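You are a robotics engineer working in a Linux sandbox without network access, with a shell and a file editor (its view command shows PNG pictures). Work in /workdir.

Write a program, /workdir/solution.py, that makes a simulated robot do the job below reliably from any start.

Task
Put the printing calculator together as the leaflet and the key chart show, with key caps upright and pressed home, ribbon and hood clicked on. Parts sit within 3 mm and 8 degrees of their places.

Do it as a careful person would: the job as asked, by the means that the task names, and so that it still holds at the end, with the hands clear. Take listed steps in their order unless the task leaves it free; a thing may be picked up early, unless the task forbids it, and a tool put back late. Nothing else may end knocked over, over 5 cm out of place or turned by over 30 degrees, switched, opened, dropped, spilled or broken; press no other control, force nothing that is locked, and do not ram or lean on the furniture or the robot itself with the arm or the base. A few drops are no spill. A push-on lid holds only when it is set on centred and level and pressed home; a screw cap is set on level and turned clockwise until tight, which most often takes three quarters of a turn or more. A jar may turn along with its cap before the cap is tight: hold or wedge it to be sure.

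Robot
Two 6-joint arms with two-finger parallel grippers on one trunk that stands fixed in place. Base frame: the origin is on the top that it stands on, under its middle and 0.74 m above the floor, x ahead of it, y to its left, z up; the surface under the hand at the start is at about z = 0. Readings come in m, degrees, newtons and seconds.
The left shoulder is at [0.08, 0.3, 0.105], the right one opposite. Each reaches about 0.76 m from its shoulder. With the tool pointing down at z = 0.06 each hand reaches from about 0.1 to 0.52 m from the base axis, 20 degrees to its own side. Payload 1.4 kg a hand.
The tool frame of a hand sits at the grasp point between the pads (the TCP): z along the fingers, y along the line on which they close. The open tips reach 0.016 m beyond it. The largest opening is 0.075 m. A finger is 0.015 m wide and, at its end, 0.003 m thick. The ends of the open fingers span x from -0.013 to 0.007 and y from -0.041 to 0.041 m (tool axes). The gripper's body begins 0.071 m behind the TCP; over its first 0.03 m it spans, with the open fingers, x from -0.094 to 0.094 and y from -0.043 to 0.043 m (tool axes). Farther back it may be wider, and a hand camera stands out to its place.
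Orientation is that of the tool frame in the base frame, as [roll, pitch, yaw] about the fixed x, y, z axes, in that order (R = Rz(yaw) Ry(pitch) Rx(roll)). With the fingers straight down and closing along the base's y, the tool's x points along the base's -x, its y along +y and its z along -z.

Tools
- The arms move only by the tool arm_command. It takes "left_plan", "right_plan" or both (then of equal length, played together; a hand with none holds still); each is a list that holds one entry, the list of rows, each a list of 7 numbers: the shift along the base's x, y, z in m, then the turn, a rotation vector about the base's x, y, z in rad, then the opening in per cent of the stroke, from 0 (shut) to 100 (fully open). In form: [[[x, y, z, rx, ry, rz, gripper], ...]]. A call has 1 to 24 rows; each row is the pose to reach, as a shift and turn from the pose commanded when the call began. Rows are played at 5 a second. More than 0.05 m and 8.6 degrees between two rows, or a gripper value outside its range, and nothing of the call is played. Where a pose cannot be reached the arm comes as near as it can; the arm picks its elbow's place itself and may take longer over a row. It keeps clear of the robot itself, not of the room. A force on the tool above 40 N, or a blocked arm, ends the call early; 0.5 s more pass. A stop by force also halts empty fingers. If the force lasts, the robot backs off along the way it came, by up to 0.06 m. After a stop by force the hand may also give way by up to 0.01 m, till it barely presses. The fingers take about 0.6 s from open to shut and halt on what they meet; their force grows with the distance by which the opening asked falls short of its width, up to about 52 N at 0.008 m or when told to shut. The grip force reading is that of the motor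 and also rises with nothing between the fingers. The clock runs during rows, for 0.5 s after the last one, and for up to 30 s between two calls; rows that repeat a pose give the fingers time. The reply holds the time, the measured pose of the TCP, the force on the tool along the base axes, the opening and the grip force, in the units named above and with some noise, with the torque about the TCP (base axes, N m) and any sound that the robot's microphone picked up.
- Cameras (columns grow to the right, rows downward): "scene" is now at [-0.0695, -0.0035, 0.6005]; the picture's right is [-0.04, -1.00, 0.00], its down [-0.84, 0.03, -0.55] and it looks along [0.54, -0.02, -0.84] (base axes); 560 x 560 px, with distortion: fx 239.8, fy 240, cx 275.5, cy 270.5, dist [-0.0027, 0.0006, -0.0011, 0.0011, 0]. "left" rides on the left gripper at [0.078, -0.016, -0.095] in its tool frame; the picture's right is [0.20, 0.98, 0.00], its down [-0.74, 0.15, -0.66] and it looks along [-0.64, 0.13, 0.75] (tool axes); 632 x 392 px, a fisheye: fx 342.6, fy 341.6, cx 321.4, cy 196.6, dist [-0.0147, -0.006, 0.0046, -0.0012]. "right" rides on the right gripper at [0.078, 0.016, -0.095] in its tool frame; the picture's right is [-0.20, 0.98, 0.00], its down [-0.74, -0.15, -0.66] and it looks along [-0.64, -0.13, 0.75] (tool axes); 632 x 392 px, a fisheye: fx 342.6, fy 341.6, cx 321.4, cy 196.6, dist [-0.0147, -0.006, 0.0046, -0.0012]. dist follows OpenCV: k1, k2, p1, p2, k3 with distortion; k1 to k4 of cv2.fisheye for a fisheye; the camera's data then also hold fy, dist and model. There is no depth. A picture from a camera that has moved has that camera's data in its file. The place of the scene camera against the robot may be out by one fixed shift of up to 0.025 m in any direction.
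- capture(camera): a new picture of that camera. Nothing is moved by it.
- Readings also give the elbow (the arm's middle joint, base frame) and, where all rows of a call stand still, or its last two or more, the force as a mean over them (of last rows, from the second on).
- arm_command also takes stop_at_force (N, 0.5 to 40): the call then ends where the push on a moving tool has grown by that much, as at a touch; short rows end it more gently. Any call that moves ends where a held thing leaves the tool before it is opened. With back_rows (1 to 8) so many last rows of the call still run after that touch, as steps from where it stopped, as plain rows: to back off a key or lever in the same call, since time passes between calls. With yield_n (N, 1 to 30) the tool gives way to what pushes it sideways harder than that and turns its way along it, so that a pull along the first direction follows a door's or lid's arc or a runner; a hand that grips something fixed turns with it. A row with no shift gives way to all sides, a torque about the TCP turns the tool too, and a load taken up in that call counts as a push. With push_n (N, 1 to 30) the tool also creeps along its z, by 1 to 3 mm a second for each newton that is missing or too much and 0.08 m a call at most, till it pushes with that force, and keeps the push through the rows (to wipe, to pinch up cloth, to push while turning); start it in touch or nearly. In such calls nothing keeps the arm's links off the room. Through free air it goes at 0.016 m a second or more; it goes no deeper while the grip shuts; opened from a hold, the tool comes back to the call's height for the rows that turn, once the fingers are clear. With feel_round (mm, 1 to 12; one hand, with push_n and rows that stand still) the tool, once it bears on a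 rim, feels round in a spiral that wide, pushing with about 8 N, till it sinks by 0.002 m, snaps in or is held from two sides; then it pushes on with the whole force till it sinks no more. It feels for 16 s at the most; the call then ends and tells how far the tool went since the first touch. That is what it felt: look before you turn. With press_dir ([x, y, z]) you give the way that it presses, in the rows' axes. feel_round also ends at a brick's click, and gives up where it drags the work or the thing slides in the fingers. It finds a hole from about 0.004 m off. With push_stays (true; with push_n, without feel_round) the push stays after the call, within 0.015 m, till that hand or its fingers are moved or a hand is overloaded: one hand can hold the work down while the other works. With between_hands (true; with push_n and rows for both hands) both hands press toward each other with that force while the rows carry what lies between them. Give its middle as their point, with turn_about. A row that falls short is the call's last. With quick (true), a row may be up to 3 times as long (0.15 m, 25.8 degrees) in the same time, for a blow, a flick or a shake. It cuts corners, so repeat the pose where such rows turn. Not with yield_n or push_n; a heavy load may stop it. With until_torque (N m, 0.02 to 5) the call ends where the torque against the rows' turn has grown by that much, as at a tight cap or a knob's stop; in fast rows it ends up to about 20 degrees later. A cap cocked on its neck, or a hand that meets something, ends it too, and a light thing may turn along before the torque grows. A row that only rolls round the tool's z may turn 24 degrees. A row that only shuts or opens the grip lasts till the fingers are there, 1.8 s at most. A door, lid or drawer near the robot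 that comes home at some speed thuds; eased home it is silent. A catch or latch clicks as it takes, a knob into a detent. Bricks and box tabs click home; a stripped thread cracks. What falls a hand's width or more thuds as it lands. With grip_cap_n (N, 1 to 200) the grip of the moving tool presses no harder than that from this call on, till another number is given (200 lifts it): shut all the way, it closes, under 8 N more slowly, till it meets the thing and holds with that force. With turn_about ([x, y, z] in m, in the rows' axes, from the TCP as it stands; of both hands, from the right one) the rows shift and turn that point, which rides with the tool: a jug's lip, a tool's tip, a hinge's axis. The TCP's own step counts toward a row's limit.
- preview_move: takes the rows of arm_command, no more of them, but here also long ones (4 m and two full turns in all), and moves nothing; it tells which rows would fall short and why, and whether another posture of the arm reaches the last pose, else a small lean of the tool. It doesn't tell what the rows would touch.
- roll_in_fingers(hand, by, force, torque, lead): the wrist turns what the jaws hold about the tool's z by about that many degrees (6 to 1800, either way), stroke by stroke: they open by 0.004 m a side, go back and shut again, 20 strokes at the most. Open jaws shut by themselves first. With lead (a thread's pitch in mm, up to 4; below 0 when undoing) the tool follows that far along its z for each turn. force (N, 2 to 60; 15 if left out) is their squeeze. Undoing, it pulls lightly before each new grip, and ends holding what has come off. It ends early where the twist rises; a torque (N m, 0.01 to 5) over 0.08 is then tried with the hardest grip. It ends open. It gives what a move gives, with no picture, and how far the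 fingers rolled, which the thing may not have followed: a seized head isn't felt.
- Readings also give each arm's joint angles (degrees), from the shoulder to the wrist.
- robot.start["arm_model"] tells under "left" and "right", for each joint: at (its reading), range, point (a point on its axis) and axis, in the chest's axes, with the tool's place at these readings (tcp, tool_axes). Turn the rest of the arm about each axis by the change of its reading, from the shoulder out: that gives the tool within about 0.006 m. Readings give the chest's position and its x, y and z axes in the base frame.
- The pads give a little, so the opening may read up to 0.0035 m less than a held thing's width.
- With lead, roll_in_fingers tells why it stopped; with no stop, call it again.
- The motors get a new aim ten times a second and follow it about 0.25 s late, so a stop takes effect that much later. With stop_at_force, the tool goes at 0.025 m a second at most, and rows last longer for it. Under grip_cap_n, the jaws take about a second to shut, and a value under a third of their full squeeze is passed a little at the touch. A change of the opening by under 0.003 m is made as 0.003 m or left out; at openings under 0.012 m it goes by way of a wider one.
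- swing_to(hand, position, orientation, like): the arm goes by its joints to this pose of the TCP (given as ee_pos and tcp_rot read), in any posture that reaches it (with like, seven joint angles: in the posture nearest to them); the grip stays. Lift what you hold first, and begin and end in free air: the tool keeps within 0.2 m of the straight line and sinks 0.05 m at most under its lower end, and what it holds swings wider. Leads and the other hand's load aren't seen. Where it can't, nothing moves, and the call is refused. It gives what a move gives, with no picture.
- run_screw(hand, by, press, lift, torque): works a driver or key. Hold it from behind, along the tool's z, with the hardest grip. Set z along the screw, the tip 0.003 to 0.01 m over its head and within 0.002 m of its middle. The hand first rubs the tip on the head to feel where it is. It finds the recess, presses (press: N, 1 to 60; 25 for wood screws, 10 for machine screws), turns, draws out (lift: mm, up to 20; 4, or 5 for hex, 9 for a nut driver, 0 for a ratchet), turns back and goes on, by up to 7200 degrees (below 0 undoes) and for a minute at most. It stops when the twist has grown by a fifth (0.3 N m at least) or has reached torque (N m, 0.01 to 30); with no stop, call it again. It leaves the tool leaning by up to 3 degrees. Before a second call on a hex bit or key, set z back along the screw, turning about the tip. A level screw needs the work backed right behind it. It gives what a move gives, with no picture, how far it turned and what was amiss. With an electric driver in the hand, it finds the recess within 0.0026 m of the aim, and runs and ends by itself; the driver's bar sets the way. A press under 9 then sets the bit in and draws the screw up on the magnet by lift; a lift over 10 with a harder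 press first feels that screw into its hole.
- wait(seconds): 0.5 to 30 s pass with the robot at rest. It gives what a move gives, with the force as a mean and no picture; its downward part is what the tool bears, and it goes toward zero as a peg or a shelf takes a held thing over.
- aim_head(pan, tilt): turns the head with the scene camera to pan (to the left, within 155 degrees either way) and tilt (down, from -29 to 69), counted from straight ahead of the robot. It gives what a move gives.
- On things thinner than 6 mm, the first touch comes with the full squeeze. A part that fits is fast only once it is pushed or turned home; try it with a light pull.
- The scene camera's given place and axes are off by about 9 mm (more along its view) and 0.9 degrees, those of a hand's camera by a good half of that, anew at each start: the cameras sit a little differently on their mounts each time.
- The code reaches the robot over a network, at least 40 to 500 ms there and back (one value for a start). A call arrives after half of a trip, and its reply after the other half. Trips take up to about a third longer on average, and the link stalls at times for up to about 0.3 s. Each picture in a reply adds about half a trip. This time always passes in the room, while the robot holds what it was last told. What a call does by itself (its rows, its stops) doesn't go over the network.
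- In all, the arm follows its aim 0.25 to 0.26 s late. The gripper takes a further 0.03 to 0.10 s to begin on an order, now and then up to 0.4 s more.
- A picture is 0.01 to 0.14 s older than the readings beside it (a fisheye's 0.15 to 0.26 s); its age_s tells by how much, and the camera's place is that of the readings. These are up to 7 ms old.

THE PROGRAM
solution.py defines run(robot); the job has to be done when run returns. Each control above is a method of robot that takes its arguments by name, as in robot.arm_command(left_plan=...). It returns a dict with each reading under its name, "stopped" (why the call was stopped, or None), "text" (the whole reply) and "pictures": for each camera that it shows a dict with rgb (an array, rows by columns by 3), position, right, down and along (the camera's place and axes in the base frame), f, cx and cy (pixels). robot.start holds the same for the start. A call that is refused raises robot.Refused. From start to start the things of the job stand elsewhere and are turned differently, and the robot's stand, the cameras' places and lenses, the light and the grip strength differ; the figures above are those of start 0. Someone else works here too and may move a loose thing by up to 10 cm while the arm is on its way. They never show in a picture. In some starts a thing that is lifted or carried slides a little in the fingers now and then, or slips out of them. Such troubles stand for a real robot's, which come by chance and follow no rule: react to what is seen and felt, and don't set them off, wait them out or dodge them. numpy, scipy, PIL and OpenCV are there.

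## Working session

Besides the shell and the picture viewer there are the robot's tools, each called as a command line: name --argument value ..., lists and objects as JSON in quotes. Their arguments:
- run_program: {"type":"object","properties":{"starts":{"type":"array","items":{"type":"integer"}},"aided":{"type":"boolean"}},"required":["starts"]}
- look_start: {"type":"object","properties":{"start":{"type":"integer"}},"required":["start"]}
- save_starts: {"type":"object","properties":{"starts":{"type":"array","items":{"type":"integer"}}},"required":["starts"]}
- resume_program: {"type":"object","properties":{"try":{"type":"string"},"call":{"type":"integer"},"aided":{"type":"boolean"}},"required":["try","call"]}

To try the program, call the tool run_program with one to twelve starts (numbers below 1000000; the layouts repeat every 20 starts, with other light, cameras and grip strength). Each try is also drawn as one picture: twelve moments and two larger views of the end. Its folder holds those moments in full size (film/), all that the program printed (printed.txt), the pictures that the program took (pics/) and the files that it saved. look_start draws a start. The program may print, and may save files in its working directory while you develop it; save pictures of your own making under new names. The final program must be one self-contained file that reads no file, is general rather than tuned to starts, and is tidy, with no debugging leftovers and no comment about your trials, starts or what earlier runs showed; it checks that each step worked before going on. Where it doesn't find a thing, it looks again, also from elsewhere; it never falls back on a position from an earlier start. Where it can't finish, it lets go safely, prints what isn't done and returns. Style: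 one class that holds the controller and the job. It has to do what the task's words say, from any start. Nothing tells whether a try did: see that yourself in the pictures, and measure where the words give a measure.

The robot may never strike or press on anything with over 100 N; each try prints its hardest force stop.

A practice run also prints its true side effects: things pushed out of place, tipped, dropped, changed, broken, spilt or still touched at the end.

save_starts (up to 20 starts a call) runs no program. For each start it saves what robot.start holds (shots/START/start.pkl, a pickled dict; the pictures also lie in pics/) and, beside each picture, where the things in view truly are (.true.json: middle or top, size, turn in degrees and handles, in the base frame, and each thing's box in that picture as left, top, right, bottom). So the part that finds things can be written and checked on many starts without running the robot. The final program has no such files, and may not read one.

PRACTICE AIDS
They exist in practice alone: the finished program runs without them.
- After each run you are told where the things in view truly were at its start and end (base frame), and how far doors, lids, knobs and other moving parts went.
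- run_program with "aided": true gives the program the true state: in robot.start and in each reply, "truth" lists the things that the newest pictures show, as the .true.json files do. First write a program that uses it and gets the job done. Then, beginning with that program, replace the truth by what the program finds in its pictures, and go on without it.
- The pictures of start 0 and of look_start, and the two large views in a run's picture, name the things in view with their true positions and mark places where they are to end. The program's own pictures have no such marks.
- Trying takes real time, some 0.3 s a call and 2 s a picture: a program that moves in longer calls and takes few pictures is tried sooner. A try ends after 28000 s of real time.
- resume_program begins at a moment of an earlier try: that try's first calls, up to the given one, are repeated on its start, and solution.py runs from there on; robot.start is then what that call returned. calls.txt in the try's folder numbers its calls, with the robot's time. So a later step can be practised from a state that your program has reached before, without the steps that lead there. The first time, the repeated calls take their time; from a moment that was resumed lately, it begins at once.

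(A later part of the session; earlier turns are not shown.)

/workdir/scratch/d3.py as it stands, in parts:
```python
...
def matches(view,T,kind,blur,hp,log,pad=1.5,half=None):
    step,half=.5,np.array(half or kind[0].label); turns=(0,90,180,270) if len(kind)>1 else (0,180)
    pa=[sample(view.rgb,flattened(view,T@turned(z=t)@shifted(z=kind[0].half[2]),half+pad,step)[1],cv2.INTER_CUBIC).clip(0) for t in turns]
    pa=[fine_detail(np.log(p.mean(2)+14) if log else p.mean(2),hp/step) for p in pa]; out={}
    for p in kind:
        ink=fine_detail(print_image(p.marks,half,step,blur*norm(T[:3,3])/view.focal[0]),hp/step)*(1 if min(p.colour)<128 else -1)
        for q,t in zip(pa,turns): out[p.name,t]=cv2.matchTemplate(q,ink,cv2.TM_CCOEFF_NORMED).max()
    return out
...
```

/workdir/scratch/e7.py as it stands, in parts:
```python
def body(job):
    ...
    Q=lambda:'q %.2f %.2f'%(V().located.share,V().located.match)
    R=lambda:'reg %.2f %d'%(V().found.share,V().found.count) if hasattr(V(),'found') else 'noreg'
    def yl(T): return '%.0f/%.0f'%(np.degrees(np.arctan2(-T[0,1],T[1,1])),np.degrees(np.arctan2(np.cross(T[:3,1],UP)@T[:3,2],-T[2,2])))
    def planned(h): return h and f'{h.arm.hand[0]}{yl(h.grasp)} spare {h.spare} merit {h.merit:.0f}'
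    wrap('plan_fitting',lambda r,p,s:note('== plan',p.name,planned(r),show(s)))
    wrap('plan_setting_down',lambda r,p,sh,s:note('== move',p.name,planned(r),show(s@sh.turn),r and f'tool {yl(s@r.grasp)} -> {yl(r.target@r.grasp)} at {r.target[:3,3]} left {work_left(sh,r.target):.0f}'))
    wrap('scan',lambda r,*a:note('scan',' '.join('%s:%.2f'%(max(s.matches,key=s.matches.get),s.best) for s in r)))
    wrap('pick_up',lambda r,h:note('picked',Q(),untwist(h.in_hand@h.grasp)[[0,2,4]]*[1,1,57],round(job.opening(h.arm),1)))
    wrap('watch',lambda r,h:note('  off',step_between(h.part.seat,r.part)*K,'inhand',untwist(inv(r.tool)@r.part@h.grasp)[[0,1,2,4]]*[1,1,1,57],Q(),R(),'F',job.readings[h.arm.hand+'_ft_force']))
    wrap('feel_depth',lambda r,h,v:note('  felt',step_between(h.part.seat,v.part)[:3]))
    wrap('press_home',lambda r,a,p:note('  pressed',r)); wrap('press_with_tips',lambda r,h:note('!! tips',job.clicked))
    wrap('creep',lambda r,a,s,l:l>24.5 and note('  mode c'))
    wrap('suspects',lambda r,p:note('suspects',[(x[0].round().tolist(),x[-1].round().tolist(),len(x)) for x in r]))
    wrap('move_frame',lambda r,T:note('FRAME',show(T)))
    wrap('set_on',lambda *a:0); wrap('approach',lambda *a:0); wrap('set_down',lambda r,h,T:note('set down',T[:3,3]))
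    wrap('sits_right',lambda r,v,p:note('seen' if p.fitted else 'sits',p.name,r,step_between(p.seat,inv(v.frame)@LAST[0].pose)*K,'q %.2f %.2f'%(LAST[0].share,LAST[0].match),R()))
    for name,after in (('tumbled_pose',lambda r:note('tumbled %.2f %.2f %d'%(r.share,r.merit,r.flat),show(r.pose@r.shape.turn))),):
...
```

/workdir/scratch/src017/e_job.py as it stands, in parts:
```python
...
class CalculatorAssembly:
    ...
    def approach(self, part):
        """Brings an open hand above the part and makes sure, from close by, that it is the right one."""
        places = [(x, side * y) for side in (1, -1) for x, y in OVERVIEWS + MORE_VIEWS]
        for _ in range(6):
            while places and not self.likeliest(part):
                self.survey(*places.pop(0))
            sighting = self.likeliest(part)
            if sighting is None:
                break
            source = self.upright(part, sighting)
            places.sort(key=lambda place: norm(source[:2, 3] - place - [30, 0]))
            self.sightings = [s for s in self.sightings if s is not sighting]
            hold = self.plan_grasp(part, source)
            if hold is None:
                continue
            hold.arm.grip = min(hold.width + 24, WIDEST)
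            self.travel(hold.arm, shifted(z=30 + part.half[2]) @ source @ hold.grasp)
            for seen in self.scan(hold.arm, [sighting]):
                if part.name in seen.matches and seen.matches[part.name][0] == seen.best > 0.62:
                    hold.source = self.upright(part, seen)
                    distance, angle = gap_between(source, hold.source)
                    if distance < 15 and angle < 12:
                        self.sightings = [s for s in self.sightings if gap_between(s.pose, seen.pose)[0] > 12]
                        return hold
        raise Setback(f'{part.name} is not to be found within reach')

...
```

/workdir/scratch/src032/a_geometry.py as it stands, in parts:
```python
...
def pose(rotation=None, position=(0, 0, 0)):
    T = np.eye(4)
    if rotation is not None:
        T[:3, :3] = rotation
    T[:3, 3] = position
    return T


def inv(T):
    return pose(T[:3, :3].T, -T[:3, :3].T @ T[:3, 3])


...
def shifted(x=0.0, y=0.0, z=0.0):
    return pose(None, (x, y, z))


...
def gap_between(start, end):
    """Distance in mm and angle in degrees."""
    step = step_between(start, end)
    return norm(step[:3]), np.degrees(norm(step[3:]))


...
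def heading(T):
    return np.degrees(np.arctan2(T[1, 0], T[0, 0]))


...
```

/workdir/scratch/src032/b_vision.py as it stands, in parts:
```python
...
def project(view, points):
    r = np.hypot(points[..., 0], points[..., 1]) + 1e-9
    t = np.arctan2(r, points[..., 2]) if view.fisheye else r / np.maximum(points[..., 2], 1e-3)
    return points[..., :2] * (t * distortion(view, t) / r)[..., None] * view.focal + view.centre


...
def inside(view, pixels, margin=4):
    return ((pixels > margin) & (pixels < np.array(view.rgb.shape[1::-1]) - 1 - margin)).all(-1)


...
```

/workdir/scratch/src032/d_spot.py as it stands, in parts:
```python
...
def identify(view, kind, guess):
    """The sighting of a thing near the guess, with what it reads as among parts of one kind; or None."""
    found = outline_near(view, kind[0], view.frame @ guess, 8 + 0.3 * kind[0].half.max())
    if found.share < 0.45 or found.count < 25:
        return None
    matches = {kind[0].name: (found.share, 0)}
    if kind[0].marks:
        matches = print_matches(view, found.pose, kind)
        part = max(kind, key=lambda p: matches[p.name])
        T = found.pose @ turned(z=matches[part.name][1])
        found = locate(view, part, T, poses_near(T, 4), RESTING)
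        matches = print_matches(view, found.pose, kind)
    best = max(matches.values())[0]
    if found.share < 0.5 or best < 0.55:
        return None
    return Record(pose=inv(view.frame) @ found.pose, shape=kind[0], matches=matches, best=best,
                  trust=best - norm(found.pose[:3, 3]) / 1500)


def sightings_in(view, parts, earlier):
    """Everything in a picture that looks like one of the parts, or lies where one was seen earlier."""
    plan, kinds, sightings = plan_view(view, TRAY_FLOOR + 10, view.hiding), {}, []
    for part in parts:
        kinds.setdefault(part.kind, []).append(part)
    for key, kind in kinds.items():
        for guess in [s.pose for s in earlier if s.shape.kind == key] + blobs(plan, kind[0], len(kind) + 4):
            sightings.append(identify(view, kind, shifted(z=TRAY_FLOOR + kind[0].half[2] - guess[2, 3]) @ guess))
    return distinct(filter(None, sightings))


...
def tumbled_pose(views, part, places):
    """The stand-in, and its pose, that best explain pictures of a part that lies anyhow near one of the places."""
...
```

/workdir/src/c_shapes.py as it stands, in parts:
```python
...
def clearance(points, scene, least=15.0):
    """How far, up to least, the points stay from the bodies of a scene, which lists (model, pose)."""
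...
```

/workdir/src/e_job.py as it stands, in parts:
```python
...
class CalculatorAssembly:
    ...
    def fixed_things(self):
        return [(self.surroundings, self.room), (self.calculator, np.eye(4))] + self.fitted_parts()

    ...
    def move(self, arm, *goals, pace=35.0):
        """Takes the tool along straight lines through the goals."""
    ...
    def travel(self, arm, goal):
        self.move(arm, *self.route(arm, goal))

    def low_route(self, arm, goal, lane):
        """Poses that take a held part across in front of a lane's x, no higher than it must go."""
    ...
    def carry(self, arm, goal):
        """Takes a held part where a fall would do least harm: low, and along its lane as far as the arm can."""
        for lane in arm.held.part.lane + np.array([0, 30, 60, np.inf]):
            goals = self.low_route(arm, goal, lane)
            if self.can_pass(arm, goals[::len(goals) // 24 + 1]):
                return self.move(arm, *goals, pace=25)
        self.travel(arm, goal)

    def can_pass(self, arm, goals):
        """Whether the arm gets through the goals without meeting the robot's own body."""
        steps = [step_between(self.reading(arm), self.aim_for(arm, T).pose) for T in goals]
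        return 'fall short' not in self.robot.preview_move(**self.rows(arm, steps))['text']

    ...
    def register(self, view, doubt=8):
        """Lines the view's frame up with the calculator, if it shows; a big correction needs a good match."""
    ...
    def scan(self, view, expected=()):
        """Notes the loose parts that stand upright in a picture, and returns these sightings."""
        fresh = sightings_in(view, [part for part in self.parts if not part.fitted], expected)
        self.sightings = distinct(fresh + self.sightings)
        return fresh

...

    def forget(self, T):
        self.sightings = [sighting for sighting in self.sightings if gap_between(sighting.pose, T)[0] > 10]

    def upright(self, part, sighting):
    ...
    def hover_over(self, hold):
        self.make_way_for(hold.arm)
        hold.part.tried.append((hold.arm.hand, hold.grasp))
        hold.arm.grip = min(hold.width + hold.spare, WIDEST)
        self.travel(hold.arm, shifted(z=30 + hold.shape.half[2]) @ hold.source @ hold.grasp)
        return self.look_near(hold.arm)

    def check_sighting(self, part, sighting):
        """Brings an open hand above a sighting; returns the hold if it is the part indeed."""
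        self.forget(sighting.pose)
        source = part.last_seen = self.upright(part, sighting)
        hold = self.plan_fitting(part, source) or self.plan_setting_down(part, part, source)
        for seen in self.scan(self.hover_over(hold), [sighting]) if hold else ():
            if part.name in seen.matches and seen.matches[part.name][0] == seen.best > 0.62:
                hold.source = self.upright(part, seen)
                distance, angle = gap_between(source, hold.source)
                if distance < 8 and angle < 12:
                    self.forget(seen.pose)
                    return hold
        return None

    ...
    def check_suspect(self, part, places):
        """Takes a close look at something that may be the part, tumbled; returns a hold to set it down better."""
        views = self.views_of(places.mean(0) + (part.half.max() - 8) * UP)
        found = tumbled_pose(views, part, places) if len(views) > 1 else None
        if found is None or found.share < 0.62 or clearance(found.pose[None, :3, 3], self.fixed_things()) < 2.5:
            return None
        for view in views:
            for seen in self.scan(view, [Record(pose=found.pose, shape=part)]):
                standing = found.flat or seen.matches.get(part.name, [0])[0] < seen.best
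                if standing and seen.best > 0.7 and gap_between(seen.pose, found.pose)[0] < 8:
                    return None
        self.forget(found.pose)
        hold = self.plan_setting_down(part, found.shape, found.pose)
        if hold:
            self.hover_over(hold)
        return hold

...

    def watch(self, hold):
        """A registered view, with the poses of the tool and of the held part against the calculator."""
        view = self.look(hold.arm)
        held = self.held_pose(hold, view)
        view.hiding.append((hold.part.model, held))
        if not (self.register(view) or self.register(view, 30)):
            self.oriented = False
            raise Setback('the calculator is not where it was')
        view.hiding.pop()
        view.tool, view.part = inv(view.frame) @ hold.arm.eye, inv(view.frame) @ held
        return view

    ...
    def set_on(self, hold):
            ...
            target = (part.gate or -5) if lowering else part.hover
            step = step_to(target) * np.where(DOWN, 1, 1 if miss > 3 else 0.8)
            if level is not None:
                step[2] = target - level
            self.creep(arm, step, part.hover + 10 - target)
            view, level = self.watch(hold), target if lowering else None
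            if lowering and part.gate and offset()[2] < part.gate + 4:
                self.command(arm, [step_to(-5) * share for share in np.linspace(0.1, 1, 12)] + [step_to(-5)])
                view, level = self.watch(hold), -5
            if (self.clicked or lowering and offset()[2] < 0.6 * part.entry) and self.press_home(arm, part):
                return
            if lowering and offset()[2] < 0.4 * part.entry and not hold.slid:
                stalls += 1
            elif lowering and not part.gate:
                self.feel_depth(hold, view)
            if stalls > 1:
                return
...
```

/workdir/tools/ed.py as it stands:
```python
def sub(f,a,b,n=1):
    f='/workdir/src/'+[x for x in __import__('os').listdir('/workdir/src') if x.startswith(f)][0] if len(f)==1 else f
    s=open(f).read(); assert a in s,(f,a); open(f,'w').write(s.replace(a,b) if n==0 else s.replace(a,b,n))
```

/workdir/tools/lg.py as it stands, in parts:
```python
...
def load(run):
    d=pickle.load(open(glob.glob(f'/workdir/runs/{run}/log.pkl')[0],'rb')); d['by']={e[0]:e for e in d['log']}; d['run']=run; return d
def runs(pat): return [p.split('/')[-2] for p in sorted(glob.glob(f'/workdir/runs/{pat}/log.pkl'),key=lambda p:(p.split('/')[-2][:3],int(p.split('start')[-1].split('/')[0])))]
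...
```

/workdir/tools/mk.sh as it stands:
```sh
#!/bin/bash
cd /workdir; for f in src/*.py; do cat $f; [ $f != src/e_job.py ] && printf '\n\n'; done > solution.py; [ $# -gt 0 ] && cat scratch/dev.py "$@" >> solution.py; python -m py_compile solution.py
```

```bash
cd /workdir && cat tools/lg.py | head -50; cat > scratch/q7.py <<'EOF'
import sys; sys.path.insert(0,'/workdir/tools')
from lg import *
d=load('033_start305')
for m in d['views']:
    if m['n'] in (28,31,45,55,58):
        for s in m.get('fresh',[]): print(m['n'],s.shape,round(s.best,2),round(s.trust,2),s.pose[:3,3].round(),round(heading(s.pose)))
EOF
python scratch/q7.py; python tools/sv.py 033_start305 28,31
```

```text
import sys,pickle,glob,functools; sys.path.insert(0,'/workdir'); sys.path.insert(0,'/workdir/tools')
from solution import *; from mont import mont
@functools.lru_cache(None)
def load(run):
    d=pickle.load(open(glob.glob(f'/workdir/runs/{run}/log.pkl')[0],'rb')); d['by']={e[0]:e for e in d['log']}; d['run']=run; return d
def runs(pat): return [p.split('/')[-2] for p in sorted(glob.glob(f'/workdir/runs/{pat}/log.pkl'),key=lambda p:(p.split('/')[-2][:3],int(p.split('start')[-1].split('/')[0])))]
def raw(d,n): return list(d['by'][n][3]['pictures'].values())[0]
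def restore(d,m):
    v=view_of(raw(d,m['n'])); vars(v).update({k:x for k,x in m.items()}); v.hiding=[(hand_model(m['opening']),m['eye'])]; return v
def bright(rgb): return np.ascontiguousarray((255*(np.clip(rgb[:,:,::-1],0,255)/255.)**.75).astype('u1'))
def truth(d,n):
    """true poses (calculator frame) from an aided reply"""
    t0={x['name'].split()[0]:x for x in d['start']['truth']}; o=np.array(t0['ribbon']['centre'][:2])*1000+[10,285]
    return {NAMES[t['name'].split()[0]]:shifted(*(np.array(t['centre'][:2])*1000-o),np.mean(t['foot_top_z'])*1000)@turned(z=t['yaw']+90) for t in (d['by'][n][3]['truth'] if n else d['start']['truth']) if t['name'].split()[0] in NAMES and 'tray' not in t['name']}
def label(im,s): cv2.putText(im,s,(4,14),0,0.5,(0,255,255),1); return im
28 roll 0.94 0.76 [ -11. -189.   29.] 0
28 7 0.9 0.73 [ -95. -294.   10.] -1
28 7 0.81 0.64 [ -95. -174.   11.] 97
28 7 0.77 0.61 [ -95. -234.   11.] -3
31 hood 0.86 0.69 [  73. -235.   16.] 180
31 ribbon 0.83 0.68 [ -10. -290.   12.] 0
31 roll 0.71 0.57 [ -50. -287.   28.] 180
55 7 0.86 0.7 [ -95. -294.   11.] 1
55 roll 0.85 0.69 [ -10. -188.   28.] 0
55 ribbon 0.83 0.66 [ -11. -289.   12.] 0
55 hood 0.55 0.36 [  72. -233.   16.] 1
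58 roll 0.85 0.71 [ -10. -189.   28.] 0
58 hood 0.86 0.69 [  73. -235.   16.] 180
58 ribbon 0.83 0.67 [ -10. -290.   12.] 0
```

View /workdir/scratch/o.png

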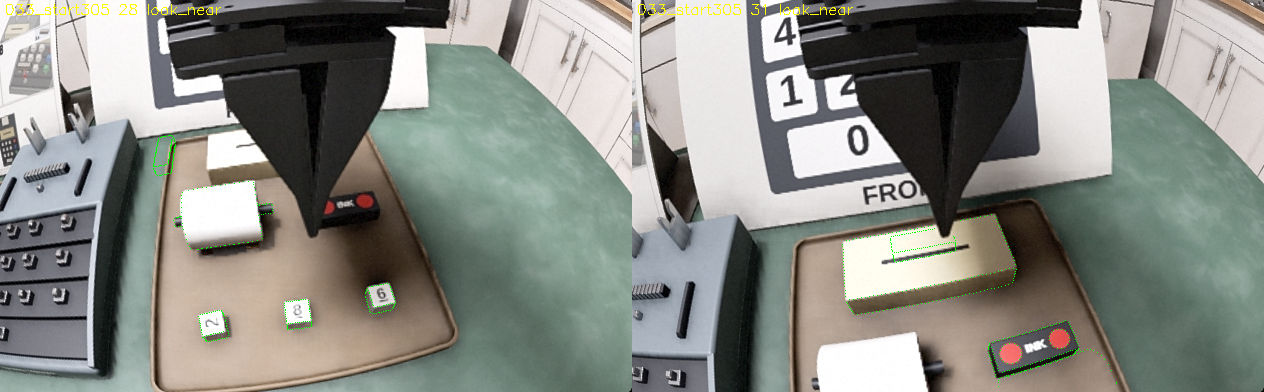

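```bash
cd /workdir && sed -n '/== plan roll/,/== plan 7/p' runs/033_start304/notes.txt | grep -v ' scan ' | cut -c1-190 | head -70; echo; sed -n '1,/sits ribbon/p' runs/033_start303/notes.txt | cut -c1-190 | tail -28
```

```text
83 == plan roll r90/30 spare 24 merit 37 [ -10.55 -187.44   28.75] [0.   0.   0.11]
91 picked q 0.60 0.60 [1.02 0.26 0.17] 47.7
93    # arm_command stopped in row 8 (right hand): the held thing left the tool; the commanded pose is now the measured one ['stopped in row 8 (right hand): the held thing left the tool; the
93 !! set_on roll has slipped out of the fingers
95 suspects [([5.0, -148.0, 25.0], [-1.0, -146.0, 33.0], 2), ([-27.0, -100.0, 68.0], [-27.0, -100.0, 84.0], 3), ([-8.0, -188.0, 26.0], [-8.0, -188.0, 34.0], 2)]
101 tumbled 0.82 0.96 0 [  -3.77 -144.51   34.13] [  8.76  -2.92 -10.55]
103 == move roll r90/0 spare 24 merit 24 [  -3.77 -144.51   34.13] [  8.76  -2.92 -10.55] tool 79/9 -> 90/0 at [  -8.4  -188.13   28.  ] left 0
110 picked q 0.67 0.67 [ 1.77  1.31 -0.29] 47.7
116 set down [  -8.4  -188.13   28.  ]
118 suspects [([-8.0, -188.0, 26.0], [-8.0, -188.0, 34.0], 2)]
124 tumbled 0.72 0.98 1 [  -7.92 -183.53   28.82] [0.18 0.   0.65]
126 == plan roll r90/20 spare 24 merit 36 [  -7.41 -183.84   28.01] [0.   0.   0.73]
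133 picked q 0.77 0.77 [ 0.26 -0.23  0.3 ] 47.7
135    # arm_command stopped in row 7 (right hand): the held thing left the tool; the commanded pose is now the measured one ['stopped in row 7 (right hand): the held thing left the tool; th
135 !! set_on roll has slipped out of the fingers
137 suspects [([-21.0, -152.0, 26.0], [-26.0, -149.0, 34.0], 2), ([-27.0, -128.0, 26.0], [-27.0, -128.0, 34.0], 2), ([-8.0, -188.0, 26.0], [-8.0, -188.0, 34.0], 2)]
143 tumbled 0.89 1.03 0 [ -24.54 -153.85   32.94] [-7.69 11.96 -1.06]
145 == move roll r90/0 spare 24 merit 22 [ -24.54 -153.85   32.94] [-7.69 11.96 -1.06] tool 91/-8 -> 90/0 at [  -8.4  -188.13   27.99] left 0
154 picked q 0.81 0.81 [2.15 0.82 0.24] 47.7
160 set down [  -8.4  -188.13   27.99]
162 suspects [([-8.0, -188.0, 26.0], [-8.0, -188.0, 34.0], 2)]
168 tumbled 0.70 0.96 1 [  -8.43 -186.76   28.61] [0.1 0.  0.5]
170 == move roll r-90/0 spare 24 merit 24 [  -8.43 -186.76   28.61] [0.1 0.  0.5] tool -89/-0 -> -90/0 at [  -8.4  -188.13   28.  ] left 0
178 picked q 0.85 0.85 [0.41 0.43 0.27] 47.7
184 set down [  -8.4  -188.13   28.  ]
186 suspects [([-8.0, -188.0, 26.0], [-8.0, -188.0, 34.0], 2)]
192 tumbled 0.74 1.00 1 [  -8.26 -187.68   28.61] [0.22 0.01 0.51]
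194 == plan roll r90/30 spare 24 merit 35 [  -7.97 -187.92   28.09] [0.   0.   0.47]
201 picked q 0.74 0.74 [-0.32 -0.42  0.3 ] 47.7
204   off [-2.47  2.67 57.73  0.09 -0.52 -0.04] inhand [-1.81 -0.02 -1.52 -0.04] q 0.95 0.95 reg 0.80 389 F [-0.2, -0.2, -0.4]
206   off [ 2.31 -1.56 38.65  0.01  0.54  0.1 ] inhand [-1.82 -0.01 -1.54 -0.09] q 0.98 0.98 reg 0.70 275 F [1.3, 0.0, -0.4]
208   off [-0.95 -0.08 37.27 -0.22  0.42  0.05] inhand [-1.82 -0.   -1.51 -0.1 ] q 0.95 0.95 reg 0.74 296 F [0.0, -0.5, -1.8]
209   mode c
210   off [ 1.11  0.07 29.22 -0.09  0.18 -0.02] inhand [-1.84 -0.04 -1.5  -0.02] q 0.96 0.96 reg 0.68 222 F [1.0, 1.1, -1.2]
212 !! watch the calculator is not where it was
212 !! set_on the calculator is not where it was
218 set down [  -8.27 -190.58   28.87]
221 FRAME [ 1.17  3.14 -6.36] [-0.01 -0.13 -1.11]
248 suspects [([-8.0, -191.0, 26.0], [-8.0, -191.0, 34.0], 2)]
254 tumbled 0.76 1.02 1 [ -10.64 -188.5    28.12] [-0.13  0.13  0.13]
256 == plan roll r90/20 spare 24 merit 32 [  -9.68 -189.47   28.79] [0.   0.   0.03]
263 picked q 0.85 0.85 [0.09 0.3  0.41] 47.7
266   off [-0.59  3.92 57.06 -0.21  0.02  0.42] inhand [-0.78 -0.04 -0.72  0.35] q 0.91 0.91 reg 0.85 437 F [0.0, 0.5, -0.4]
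268   off [ 0.65 -1.1  35.7   0.03  0.29  0.18] inhand [-0.72 -0.1  -0.71  0.19] q 0.91 0.91 reg 0.79 366 F [1.3, 0.7, -0.4]
269   mode c
270   off [ 1.08 -0.82 26.21 -0.13  0.21 -0.13] inhand [-0.8  -0.07 -0.7   0.26] q 0.90 0.90 reg 0.79 320 F [1.3, 0.1, -0.4]
272   off [ 0.53 -1.31 -0.37  0.13  0.17 -0.37] inhand [-0.86 -0.09 -0.68  0.45] q 0.74 0.74 reg 0.57 146 F [4.0, 2.6, 1.7]
272   pressed True
276 sits roll True [ 0.58 -1.31  0.29  0.6   0.15  0.4 ] q 0.74 0.74 reg 0.71 338
279 == plan 7 l-90/5 spare 24 merit 38 [  4.82 186.91  10.53] [  0.     0.   100.02]

17 scan +:0.96 9:0.93 1:0.92 5:0.91 3:0.89
28 scan 8:0.91 6:0.91 roll:0.90 2:0.87
31 scan hood:0.86 ribbon:0.83
33 == plan ribbon r-0/30 spare 24 merit 40 [  -8.44 -289.86   11.78] [ 0.    0.   -0.12]
35 scan ribbon:0.81
37 == plan ribbon r-0/30 spare 24 merit 36 [ -24.53 -278.16   13.68] [ 0.    0.   -1.18]
39 scan 
41 suspects [([-70.0, -250.0, 8.0], [-77.0, -247.0, 20.0], 3), ([-25.0, -278.0, 8.0], [-25.0, -278.0, 20.0], 2)]
47 tumbled 0.58 0.98 1 [ -59.51 -251.72   13.94] [ 0.    0.2  -5.51]
53 tumbled 0.70 0.86 0 [ -54.99 -252.75    9.04] [-22.46 -85.62  16.59]
53 scan ribbon:0.82 hood:0.73
53 scan ribbon:0.85 hood:0.87 6:0.80 8:0.76 2:0.77
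55 == move ribbon r-0/36 spare 24 merit 2 [ -54.99 -252.75    9.04] [-22.46 -85.62  16.59] tool -6/32 -> -0/-12 at [ -30.   -285.     16.65] left 7
65 picked q 0.48 0.48 [-1.01 -0.3   0.23] 55.7
71 set down [ -30.   -285.     16.65]
73 suspects [([-49.0, -285.0, 8.0], [-56.0, -281.0, 19.0], 3), ([-30.0, -285.0, 8.0], [-30.0, -285.0, 20.0], 2), ([-55.0, -253.0, 8.0], [-55.0, -253.0, 20.0], 2)]
79 tumbled 0.68 1.07 1 [ -40.56 -283.98   13.67] [-0.07  0.41 -3.06]
79 scan ribbon:0.83 6:0.78
81 == plan ribbon r-0/30 spare 24 merit 28 [ -39.43 -284.15   13.38] [ 0.    0.   -2.89]
83 scan ribbon:0.80 6:0.70
88 picked q 0.68 0.80 [-1.15 -0.14 -1.01] 54.9
91   off [ 2.65 -0.08 24.52 -0.91  2.56 -0.72] inhand [-1.92  0.11 -0.24  1.25] q 0.55 0.77 reg 0.62 329 F [2.4, 2.5, 0.5]
93   off [ 0.65  1.44 22.85  0.32 -0.24  0.14] inhand [-1.85  0.16 -0.23  1.07] q 0.57 0.80 reg 0.59 348 F [1.3, 2.2, 1.2]
94   mode c
95   off [0.34 0.41 1.96 0.26 0.25 0.56] inhand [-2.01  0.21 -0.16  1.34] q 0.51 0.81 reg 0.59 427 F [0.1, 1.4, 2.3]
96    # arm_command None ['heard: snap']
96   pressed True
100 sits ribbon True [ 0.58  0.22  0.14 -0.16  1.73 -0.24] q 0.57 0.82 reg 0.53 295
```

```bash
cd /workdir && sed -n '/^16[2-9] /p' runs/033_start304/notes.txt | cut -c1-150; cat > scratch/q7.py <<'EOF'
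import sys; sys.path.insert(0,'/workdir/tools')
from lg import *
np.set_printoptions(suppress=True,precision=2,linewidth=200)
for r in runs('03[0-3]*')+runs('029*'):
    d=load(r)
    for m in d['views']:
        if m['by']=='watch' and m['held']=='roll' and 'found' in m:
            f=m['found']; z=(inv(f.pose)@m['located'].pose)[2,3]
            if z<90: print(r,m['n'],'z %.0f'%z,'share %.2f n %d'%(f.share,f.count),'gap %.1f %.1f'%gap_between(inv(m['kin']),inv(f.pose)), 'ok' if 'tool' in m else 'FAILED')
EOF
python scratch/q7.py; python tools/sv.py 033_start304 210,212,270,272
```

```text
162 suspects [([-8.0, -188.0, 26.0], [-8.0, -188.0, 34.0], 2)]
168 tumbled 0.70 0.96 1 [  -8.43 -186.76   28.61] [0.1 0.  0.5]
168 scan roll:0.66
168 scan 2:0.90 roll:0.67
030_start10 96 z 79 share 0.79 n 311 gap 0.3 0.1 ok
030_start30 92 z 77 share 0.74 n 206 gap 1.1 0.2 ok
030_start50 98 z 79 share 0.78 n 316 gap 0.7 0.1 ok
030_start70 94 z 78 share 0.77 n 197 gap 2.0 0.4 ok
031_start110 122 z 78 share 0.73 n 310 gap 0.3 0.0 ok
031_start210 138 z 79 share 0.66 n 192 gap 2.2 0.6 ok
032_start1 181 z 78 share 0.64 n 146 gap 1.2 0.3 ok
032_start6 164 z 76 share 0.48 n 56 gap 5.9 2.3 FAILED
032_start6 225 z 79 share 0.76 n 229 gap 1.7 0.3 ok
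032_start9 192 z 77 share 0.72 n 51 gap 9.8 1.9 FAILED
032_start9 254 z 80 share 0.73 n 231 gap 3.7 0.4 ok
033_start300 94 z 78 share 0.75 n 274 gap 1.3 0.2 ok
033_start301 104 z 78 share 0.75 n 205 gap 1.3 0.3 ok
033_start302 117 z 78 share 0.75 n 178 gap 1.2 0.3 ok
033_start303 148 z 79 share 0.76 n 288 gap 1.1 0.3 ok
033_start304 212 z 75 share 0.59 n 72 gap 7.0 1.4 FAILED
033_start304 272 z 77 share 0.57 n 146 gap 1.9 0.6 ok
033_start305 230 z 77 share 0.72 n 276 gap 1.1 0.2 ok
033_start306 114 z 78 share 0.68 n 251 gap 1.0 0.2 ok
033_start307 96 z 79 share 0.79 n 379 gap 0.7 0.1 ok
029_start212 95 z 78 share 0.72 n 290 gap 1.4 0.2 ok
029_start213 136 z 79 share 0.77 n 410 gap 0.8 0.3 ok
029_start215 100 z 78 share 0.76 n 329 gap 1.7 0.2 ok
029_start216 95 z 78 share 0.68 n 101 gap 3.3 0.3 ok
029_start217 93 z 77 share 0.70 n 184 gap 2.4 0.4 ok
```

View /workdir/scratch/o.png

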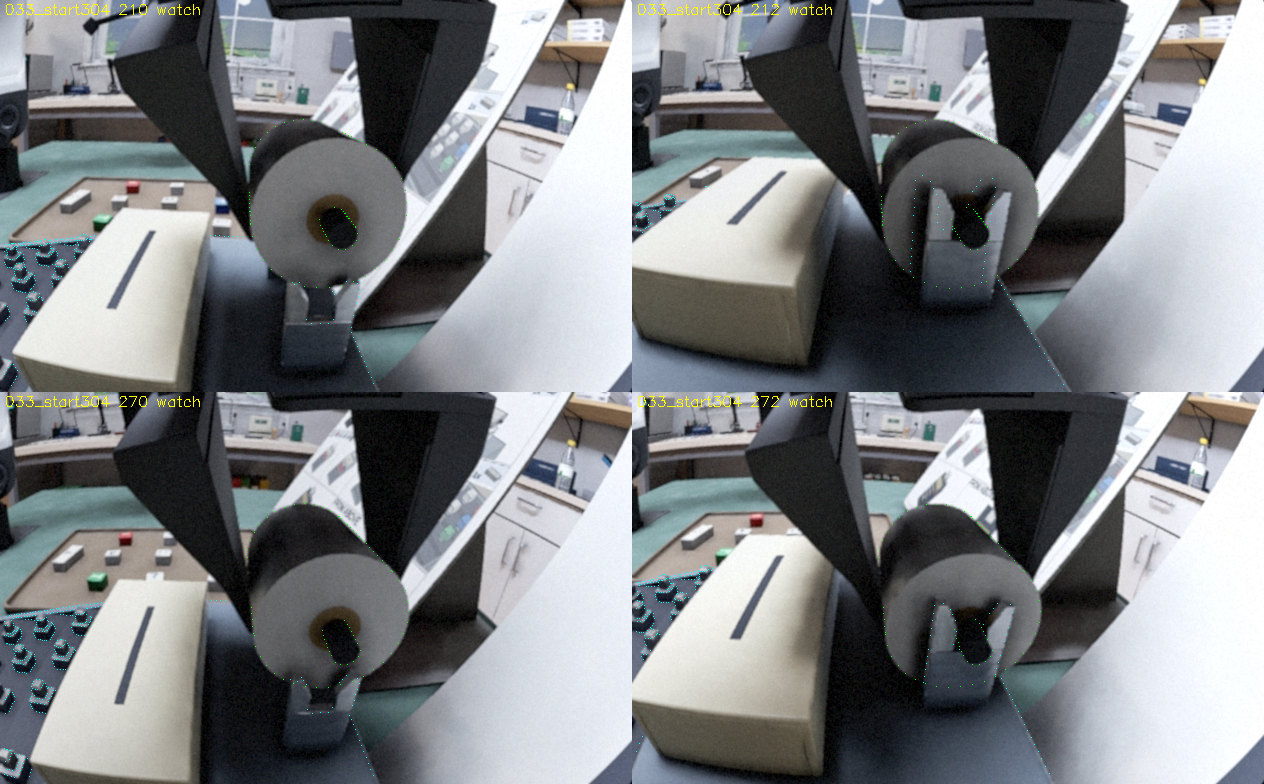

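```bash
cd /workdir && grep -l "squeeze" scratch/*.py | head -20; grep -h "squeeze" scratch/*.py | cut -c1-200 | head -20; cat > scratch/q7.py <<'EOF'
import sys; sys.path.insert(0,'/workdir/tools')
from lg import *
np.set_printoptions(suppress=True,precision=3,linewidth=200)
for r,ns in (('033_start304',(89,90,91,93,131,132,133,135,199,200,201,203)),('031_start210',(83,84,85,86,87))):
    d=load(r)
    for n in ns:
        _,name,k,x=d['by'][n]
        if name!='arm_command': print(r,n,name); continue
        rows=np.array(k['right_plan'][0])
        print(r,n,len(rows),{a:b for a,b in k.items() if 'plan' not in a},'t',x['clock'],x['right_ee_pos'],'open',x['right_opening'],'grip',x['right_grasp_force'],x['right_ft_force'],str(x['stopped'])[:40])
        if x['stopped']: print((rows[:10,:3]*1000).round().tolist()); print([l for l in x['text'].split('\n') if 'heard' in l])
EOF
python scratch/q7.py
```

```text
033_start304 89 capture
033_start304 90 4 {'grip_cap_n': 30} t 187.5 [0.3408, -0.1905, 0.0307] open 0.0477 grip 26.0 [-0.8, 0.6, 0.4] None
033_start304 91 4 {} t 188.9 [0.3374, -0.1918, 0.0536] open 0.0477 grip 26.3 [0.9, 0.3, -0.8] None
033_start304 93 23 {} t 191.9 [0.3229, -0.1049, 0.0951] open 0.0279 grip 0.2 [1.7, 0.3, -0.4] stopped in row 8 (right hand): the held 
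[[-0.0, 0.0, 1.0], [-19.0, 1.0, 1.0], [-19.0, 19.0, 1.0], [-19.0, 38.0, 1.0], [-19.0, 47.0, 13.0], [-18.0, 56.0, 26.0], [-18.0, 74.0, 31.0], [-18.0, 93.0, 41.0], [-18.0, 111.0, 41.0], [-18.0, 130.0, 41.0]]
[]
033_start304 131 capture
033_start304 132 4 {'grip_cap_n': 30} t 289.2 [0.3402, -0.1874, 0.0289] open 0.0477 grip 26.5 [-0.5, -0.2, 0.8] None
033_start304 133 4 {} t 290.6 [0.3375, -0.1885, 0.0513] open 0.0477 grip 26.5 [0.6, 0.4, -2.4] None
033_start304 135 23 {} t 293.2 [0.3224, -0.1319, 0.081] open 0.0298 grip 0.1 [1.4, 1.7, 0.6] stopped in row 7 (right hand): the held 
[[-0.0, 1.0, -0.0], [-19.0, 1.0, -0.0], [-19.0, 19.0, 0.0], [-19.0, 37.0, 0.0], [-19.0, 46.0, 13.0], [-19.0, 55.0, 25.0], [-18.0, 73.0, 31.0], [-18.0, 91.0, 41.0], [-18.0, 109.0, 41.0], [-18.0, 127.0, 41.0]]
[]
033_start304 199 capture
033_start304 200 4 {'grip_cap_n': 30} t 445.0 [0.3407, -0.1935, 0.0279] open 0.0477 grip 26.4 [-0.2, 0.0, 0.5] None
033_start304 201 4 {} t 446.5 [0.3383, -0.1937, 0.0503] open 0.0477 grip 26.4 [0.3, -0.5, -2.2] None
033_start304 203 23 {} t 452.4 [0.4569, -0.0077, 0.137] open 0.0477 grip 26.1 [-0.2, -0.2, -0.4] None
031_start210 83 8 {} t 173.9 [0.3406, -0.2438, 0.0278] open 0.0722 grip 0.0 [0.4, 0.8, 0.3] None
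031_start210 84 capture
031_start210 85 4 {'grip_cap_n': 30} t 176.5 [0.3392, -0.2441, 0.0263] open 0.0478 grip 30.8 [-0.7, 0.0, 0.5] None
031_start210 86 4 {} t 177.9 [0.3381, -0.245, 0.0499] open 0.0478 grip 30.6 [0.1, -0.2, -2.1] None
031_start210 87 24 {} t 181.1 [0.3231, -0.1595, 0.0908] open 0.0226 grip 0.0 [-1.9, -2.1, -1.5] stopped in row 9 (right hand): the held 
[[0.0, -0.0, -1.0], [-10.0, -1.0, -1.0], [-20.0, -1.0, -1.0], [-19.0, 17.0, -1.0], [-19.0, 36.0, -0.0], [-18.0, 45.0, 12.0], [-18.0, 54.0, 25.0], [-17.0, 72.0, 30.0], [-17.0, 90.0, 40.0], [-16.0, 109.0, 40.0]]
[]
```

```bash
cd /workdir && grep -n "def inside" -A6 src/b_vision.py; grep -n "def project" -A14 src/b_vision.py; cat > scratch/p34.py <<'EOF'
import sys; sys.path.insert(0,'/workdir/tools')
from ed import sub
sub('e','''        for lane in arm.held.part.lane + np.array([0, 30, 60, np.inf]):
            goals = self.low_route(arm, goal, lane)
            if self.can_pass(arm, goals[::len(goals) // 24 + 1]):
                return self.move(arm, *goals, pace=25)
        self.travel(arm, goal)
''','''        for lane in arm.held.part.lane + np.array([0, 30, 60, np.inf]):
            goals = self.low_route(arm, goal, lane)
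            if self.can_pass(arm, [shifted(x=-8) @ T for T in goals[::len(goals) // 24 + 1]]):
                break
        self.move(arm, *goals, pace=25)
''')
sub('d','''    if found.share < 0.45 or found.count < 25:''','''    if found.share < 0.45 or found.count < 25 or not inside(view, project(view, found.pose[:3, 3]), 1):''')
sub('e','''    def forget(self, T):
        self.sightings = [sighting for sighting in self.sightings if gap_between(sighting.pose, T)[0] > 10]
''','''    def forget(self, T, reach=10):
        self.sightings = [sighting for sighting in self.sightings if gap_between(sighting.pose, T)[0] > reach]
''')
sub('e','''        """Brings an open hand above a sighting; returns the hold if it is the part indeed."""''',
'''        """Brings an open hand above a sighting; returns the hold if it is the part indeed.

        Where there seems to be no room for the hand, the things round the part are to be looked at afresh.
        """''')
sub('e','''        for seen in self.scan(self.hover_over(hold), [sighting]) if hold else ():
''','''        if hold is None:
            self.forget(source, 120)
            return None
        for seen in self.scan(self.hover_over(hold), [sighting]):
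''')
sub('e','''        found = tumbled_pose(views, part, places) if len(views) > 1 else None
        if found is None or found.share < 0.62 or clearance(found.pose[None, :3, 3], self.fixed_things()) < 2.5:
            return None
        for view in views:
            for seen in self.scan(view, [Record(pose=found.pose, shape=part)]):
                standing = found.flat or seen.matches.get(part.name, [0])[0] < seen.best
                if standing and seen.best > 0.7 and gap_between(seen.pose, found.pose)[0] < 8:
                    return None
        self.forget(found.pose)
''','''        if len(views) < 2:
            return None
        found = tumbled_pose(views, part, places)
        if found.share < 0.5 or clearance(found.pose[None, :3, 3], self.fixed_things()) < 2.5:
            return None
        tilted = not found.flat and (part.rolls or (found.pose @ found.shape.turn)[2, 2] > 0.7)
        standing = [seen for view in views for seen in self.scan(view, [Record(pose=found.pose, shape=part)])
                    if seen.best > (0.7 if seen.shape.marks else 0.62) and gap_between(seen.pose, found.pose)[0] < 8
                    and not (tilted and reads_as(seen, part))]
        if standing or found.share < 0.62:
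            return None
        self.forget(found.pose)
''')
sub('e','''            if part.name in seen.matches and seen.matches[part.name][0] == seen.best > 0.62:''','''            if reads_as(seen, part) and seen.best > 0.62:''')
sub('d','''def sightings_in(view''','''def reads_as(sighting, part):
    return sighting.matches.get(part.name, [0])[0] == sighting.best


def sightings_in(view''')
sub('e','''    def watch(self, hold):
        """A registered view, with the poses of the tool and of the held part against the calculator."""
''','''    def watch(self, hold, guided=False):
        """A view with the poses of the tool and of the held part against the calculator.

        Once the part is between its guides, the arm's readings will do if too little of the calculator shows.
        """
''')
sub('e','''if not (self.register(view) or self.register(view, 30)):''','''if not (self.register(view) or guided or self.register(view, 30)):''')
sub('e','''view, level = self.watch(hold), -5''','''view, level = self.watch(hold, guided=True), -5''')
EOF
python scratch/p34.py; awk 'length>120' src/*.py
sed -i "s/wrap('watch',lambda r,h:/wrap('watch',lambda r,h,*a:/" scratch/e7.py
cat > scratch/firm.py <<'EOF'
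def tweak(job):
    job.parts[2].squeeze=200
    install=job.install
    def stop(part):
        if part.name=='7' or part.searches: raise KeyboardInterrupt
        return install(part)
    job.install=stop
EOF
tools/mk.sh scratch/e7.py scratch/firm.py
```

```text
38:def inside(view, pixels, margin=4):
39-    return ((pixels > margin) & (pixels < np.array(view.rgb.shape[1::-1]) - 1 - margin)).all(-1)
40-
41-
42-def sample(image, pixels, kind=cv2.INTER_LINEAR):
43-    pixels = pixels.astype(np.float32)
44-    return cv2.remap(image, pixels[..., 0], pixels[..., 1], kind, borderMode=cv2.BORDER_REPLICATE)
23:def project(view, points):
24-    r = np.hypot(points[..., 0], points[..., 1]) + 1e-9
25-    t = np.arctan2(r, points[..., 2]) if view.fisheye else r / np.maximum(points[..., 2], 1e-3)
26-    return points[..., :2] * (t * distortion(view, t) / r)[..., None] * view.focal + view.centre
27-
28-
29-def rays(view, pixels):
30-    m = (pixels - view.centre) / view.focal
31-    t = d = norm(m, axis=-1) + 1e-9
32-    for _ in range(4):
33-        t = d / distortion(view, t)
34-    t = t if view.fisheye else np.arctan(t)
35-    return np.concatenate([m * (np.sin(t) / d)[..., None], np.cos(t)[..., None]], -1)
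36-
37-
```

```bash
cd /workdir && cat > scratch/p35.py <<'EOF'
import sys; sys.path.insert(0,'/workdir/tools')
from ed import sub
sub('e','''        if found.share < 0.5 or clearance(found.pose[None, :3, 3], self.fixed_things()) < 2.5:
            return None
''','')
sub('e','''        if standing or found.share < 0.62:
''','''        if standing or found.share < 0.62 or clearance(found.pose[None, :3, 3], self.fixed_things()) < 2.5:
''')
EOF
python scratch/p35.py; awk 'length>120' src/*.py; tools/mk.sh scratch/e7.py scratch/firm.py
```

```text
(no output)
```

run_program --starts '[304,210,305,303]' --aided true

```text
start 304: the program ran to its end; ended at 193 s after 99 calls; force stops 0; side effects: none; picture: runs/034_start304/film.png
truly, at the start (base frame, m): paper roll middle [0.34, -0.185, 0.028], turned -90.0 degrees; zero key cap middle [0.235, 0.236, 0.011], turned -95.0 degrees; one key cap middle [0.352, 0.241, 0.011], turned -88.0 degrees; two key cap middle [0.255, -0.17, 0.011], turned 6.0 degrees; three key cap middle [0.415, 0.184, 0.011], turned -91.0 degrees; four key cap middle [0.293, 0.238, 0.011], turned -174.0 degrees; five key cap middle [0.409, 0.304, 0.011], turned -94.0 degrees; six key cap middle [0.255, -0.29, 0.011], turned -90.0 degrees; seven key cap middle [0.355, 0.181, 0.011], turned 10.0 degrees; eight key cap middle [0.255, -0.23, 0.011], turned -93.0 degrees; nine key cap middle [0.35, 0.301, 0.011], turned -173.0 degrees; total key cap middle [0.295, 0.178, 0.011], turned -93.0 degrees; plus key cap middle [0.412, 0.244, 0.011], turned -86.0 degrees; minus key cap middle [0.29, 0.298, 0.011], turned 11.0 degrees; ribbon cassette middle [0.34, -0.285, 0.012], turned -90.0 degrees; printer hood middle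 [0.423, -0.23, 0.016], turned -90.0 degrees
truly, at the end (base frame, m): paper roll middle [0.457, -0.002, 0.078], turned -90.0 degrees; zero key cap middle [0.235, 0.236, 0.011], turned -95.0 degrees; one key cap middle [0.352, 0.241, 0.011], turned -88.0 degrees; two key cap middle [0.255, -0.17, 0.011], turned 6.0 degrees; three key cap middle [0.415, 0.184, 0.011], turned -91.0 degrees; four key cap middle [0.293, 0.238, 0.011], turned -174.0 degrees; five key cap middle [0.409, 0.304, 0.011], turned -94.0 degrees; six key cap middle [0.255, -0.29, 0.011], turned -90.0 degrees; seven key cap middle [0.355, 0.181, 0.011], turned 10.0 degrees; eight key cap middle [0.255, -0.23, 0.011], turned -93.0 degrees; nine key cap middle [0.35, 0.301, 0.011], turned -173.0 degrees; total key cap middle [0.295, 0.178, 0.011], turned -93.0 degrees; plus key cap middle [0.412, 0.244, 0.011], turned -86.0 degrees; minus key cap middle [0.29, 0.298, 0.011], turned 11.0 degrees; printer hood middle [0.389, 0.0, 0.062], turned -90.0 degrees; printing calculator middle [0.35, 0.0, 0.045], turned -90.0 degrees
FAILED KeyboardInterrupt()
calls 99 pictures 29 cpu 45 clock 192.4

start 210: the program ran to its end; ended at 200 s after 102 calls; force stops 0; side effects: none; picture: runs/034_start210/film.png
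truly, at the start (base frame, m): paper roll middle [0.34, -0.235, 0.028], turned -90.0 degrees; zero key cap middle [0.236, 0.219, 0.011], turned -99.0 degrees; one key cap middle [0.354, 0.216, 0.011], turned -92.0 degrees; two key cap middle [0.255, -0.22, 0.011], turned 6.0 degrees; three key cap middle [0.412, 0.155, 0.011], turned -95.0 degrees; four key cap middle [0.294, 0.217, 0.011], turned -178.0 degrees; five key cap middle [0.415, 0.275, 0.011], turned -98.0 degrees; six key cap middle [0.255, -0.34, 0.011], turned -90.0 degrees; seven key cap middle [0.352, 0.156, 0.011], turned 6.0 degrees; eight key cap middle [0.255, -0.28, 0.011], turned -93.0 degrees; nine key cap middle [0.355, 0.276, 0.011], turned -177.0 degrees; total key cap middle [0.292, 0.157, 0.011], turned -97.0 degrees; plus key cap middle [0.414, 0.215, 0.011], turned -90.0 degrees; minus key cap middle [0.295, 0.277, 0.011], turned 7.0 degrees; ribbon cassette middle [0.34, -0.335, 0.012], turned -90.0 degrees; printer hood middle [0.423, -0.28, 0.016], turned -90.0 degrees
truly, at the end (base frame, m): paper roll middle [0.456, -0.05, 0.078], turned -90.0 degrees; zero key cap middle [0.236, 0.219, 0.011], turned -99.0 degrees; one key cap middle [0.354, 0.216, 0.011], turned -92.0 degrees; two key cap middle [0.255, -0.22, 0.011], turned 6.0 degrees; three key cap middle [0.412, 0.155, 0.011], turned -95.0 degrees; four key cap middle [0.294, 0.217, 0.011], turned -178.0 degrees; five key cap middle [0.415, 0.275, 0.011], turned -98.0 degrees; seven key cap middle [0.352, 0.156, 0.011], turned 6.0 degrees; eight key cap middle [0.255, -0.28, 0.011], turned -93.0 degrees; nine key cap middle [0.355, 0.276, 0.011], turned -177.0 degrees; total key cap middle [0.292, 0.157, 0.011],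 turned -97.0 degrees; plus key cap middle [0.414, 0.215, 0.011], turned -90.0 degrees; minus key cap middle [0.295, 0.277, 0.011], turned 7.0 degrees; printer hood middle [0.389, -0.05, 0.062], turned -90.0 degrees; printing calculator middle [0.35, -0.05, 0.045], turned -90.0 degrees; key chart middle [0.58, -0.27, 0.133], turned -90.0 degrees
FAILED KeyboardInterrupt()
calls 102 pictures 31 cpu 51 clock 200.0

start 305: the program ran to its end; ended at 234 s after 104 calls; force stops 0; side effects: none; picture: runs/034_start305/film.png
truly, at the start (base frame, m): paper roll middle [0.34, -0.185, 0.028], turned -90.0 degrees; zero key cap middle [0.238, 0.243, 0.011], turned -99.0 degrees; one key cap middle [0.356, 0.241, 0.011], turned -92.0 degrees; two key cap middle [0.255, -0.17, 0.011], turned 6.0 degrees; three key cap middle [0.416, 0.181, 0.011], turned -95.0 degrees; four key cap middle [0.296, 0.242, 0.011], turned -178.0 degrees; five key cap middle [0.417, 0.301, 0.011], turned -98.0 degrees; six key cap middle [0.255, -0.29, 0.011], turned -90.0 degrees; seven key cap middle [0.356, 0.181, 0.011], turned 6.0 degrees; eight key cap middle [0.255, -0.23, 0.011], turned -93.0 degrees; nine key cap middle [0.357, 0.301, 0.011], turned -177.0 degrees; total key cap middle [0.296, 0.182, 0.011], turned -97.0 degrees; plus key cap middle [0.416, 0.241, 0.011], turned -90.0 degrees; minus key cap middle [0.297, 0.302, 0.011], turned 7.0 degrees; ribbon cassette middle [0.34, -0.285, 0.012], turned -90.0 degrees; printer hood middle [0.423, -0.23, 0.016], turned -90.0 degrees
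truly, at the end (base frame, m): paper roll middle [0.457, -0.001, 0.078], turned -90.0 degrees; zero key cap middle [0.238, 0.243, 0.011], turned -99.0 degrees; one key cap middle [0.356, 0.241, 0.011], turned -92.0 degrees; two key cap middle [0.255, -0.17, 0.011], turned 6.0 degrees; three key cap middle [0.416, 0.181, 0.011], turned -95.0 degrees; four key cap middle [0.296, 0.242, 0.011], turned -178.0 degrees; five key cap middle [0.417, 0.301, 0.011], turned -98.0 degrees; six key cap middle [0.255, -0.29, 0.011], turned -90.0 degrees; seven key cap middle [0.356, 0.181, 0.011], turned 6.0 degrees; eight key cap middle [0.255, -0.23, 0.011], turned -93.0 degrees; nine key cap middle [0.357, 0.301, 0.011], turned -177.0 degrees; total key cap middle [0.296, 0.182, 0.011], turned -97.0 degrees; plus key cap middle [0.416, 0.241, 0.011], turned -90.0 degrees; minus key cap middle [0.297, 0.302, 0.011], turned 7.0 degrees; printer hood middle [0.389, 0.0, 0.062], turned -90.0 degrees; printing calculator middle [0.35, 0.0, 0.045], turned -90.0 degrees
FAILED KeyboardInterrupt()
calls 104 pictures 32 cpu 52 clock 233.6

start 303: the program ran to its end; ended at 212 s after 105 calls; force stops 0; side effects: none; picture: runs/034_start303/film.png
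truly, at the start (base frame, m): paper roll middle [0.34, -0.085, 0.028], turned -90.0 degrees; zero key cap middle [0.224, 0.333, 0.011], turned -98.0 degrees; one key cap middle [0.342, 0.334, 0.011], turned -91.0 degrees; two key cap middle [0.255, -0.07, 0.011], turned 6.0 degrees; three key cap middle [0.402, 0.274, 0.011], turned -94.0 degrees; four key cap middle [0.282, 0.333, 0.011], turned -177.0 degrees; five key cap middle [0.401, 0.394, 0.011], turned -97.0 degrees; six key cap middle [0.255, -0.19, 0.011], turned -90.0 degrees; seven key cap middle [0.342, 0.274, 0.011], turned 7.0 degrees; eight key cap middle [0.255, -0.13, 0.011], turned -93.0 degrees; nine key cap middle [0.341, 0.394, 0.011], turned -176.0 degrees; total key cap middle [0.282, 0.273, 0.011], turned -96.0 degrees; plus key cap middle [0.402, 0.334, 0.011], turned -89.0 degrees; minus key cap middle [0.281, 0.393, 0.011], turned 8.0 degrees; ribbon cassette middle [0.34, -0.185, 0.012], turned -90.0 degrees; printer hood middle [0.423, -0.13, 0.016], turned -90.0 degrees
truly, at the end (base frame, m): paper roll middle [0.457, 0.1, 0.078], turned -90.0 degrees; zero key cap middle [0.224, 0.333, 0.011], turned -98.0 degrees; one key cap middle [0.342, 0.334, 0.011], turned -91.0 degrees; two key cap middle [0.255, -0.07, 0.011], turned 6.0 degrees; three key cap middle [0.402, 0.274, 0.011], turned -94.0 degrees; four key cap middle [0.282, 0.333, 0.011], turned -177.0 degrees; six key cap middle [0.255, -0.19, 0.011], turned -90.0 degrees; seven key cap middle [0.342, 0.274, 0.011], turned 7.0 degrees; eight key cap middle [0.255, -0.13, 0.011], turned -93.0 degrees; total key cap middle [0.282, 0.273, 0.011], turned -96.0 degrees; plus key cap middle [0.402, 0.334, 0.011], turned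 -89.0 degrees; printer hood middle [0.389, 0.1, 0.062], turned -90.0 degrees; printing calculator middle [0.35, 0.1, 0.045], turned -90.0 degrees; key chart middle [0.58, -0.12, 0.133], turned -90.0 degrees; calculator leaflet middle [0.589, 0.351, 0.133], turned -88.0 degrees; hood tray middle [0.34, -0.13, 0.006], turned -90.0 degrees
FAILED KeyboardInterrupt()
calls 105 pictures 32 cpu 49 clock 211.4
```

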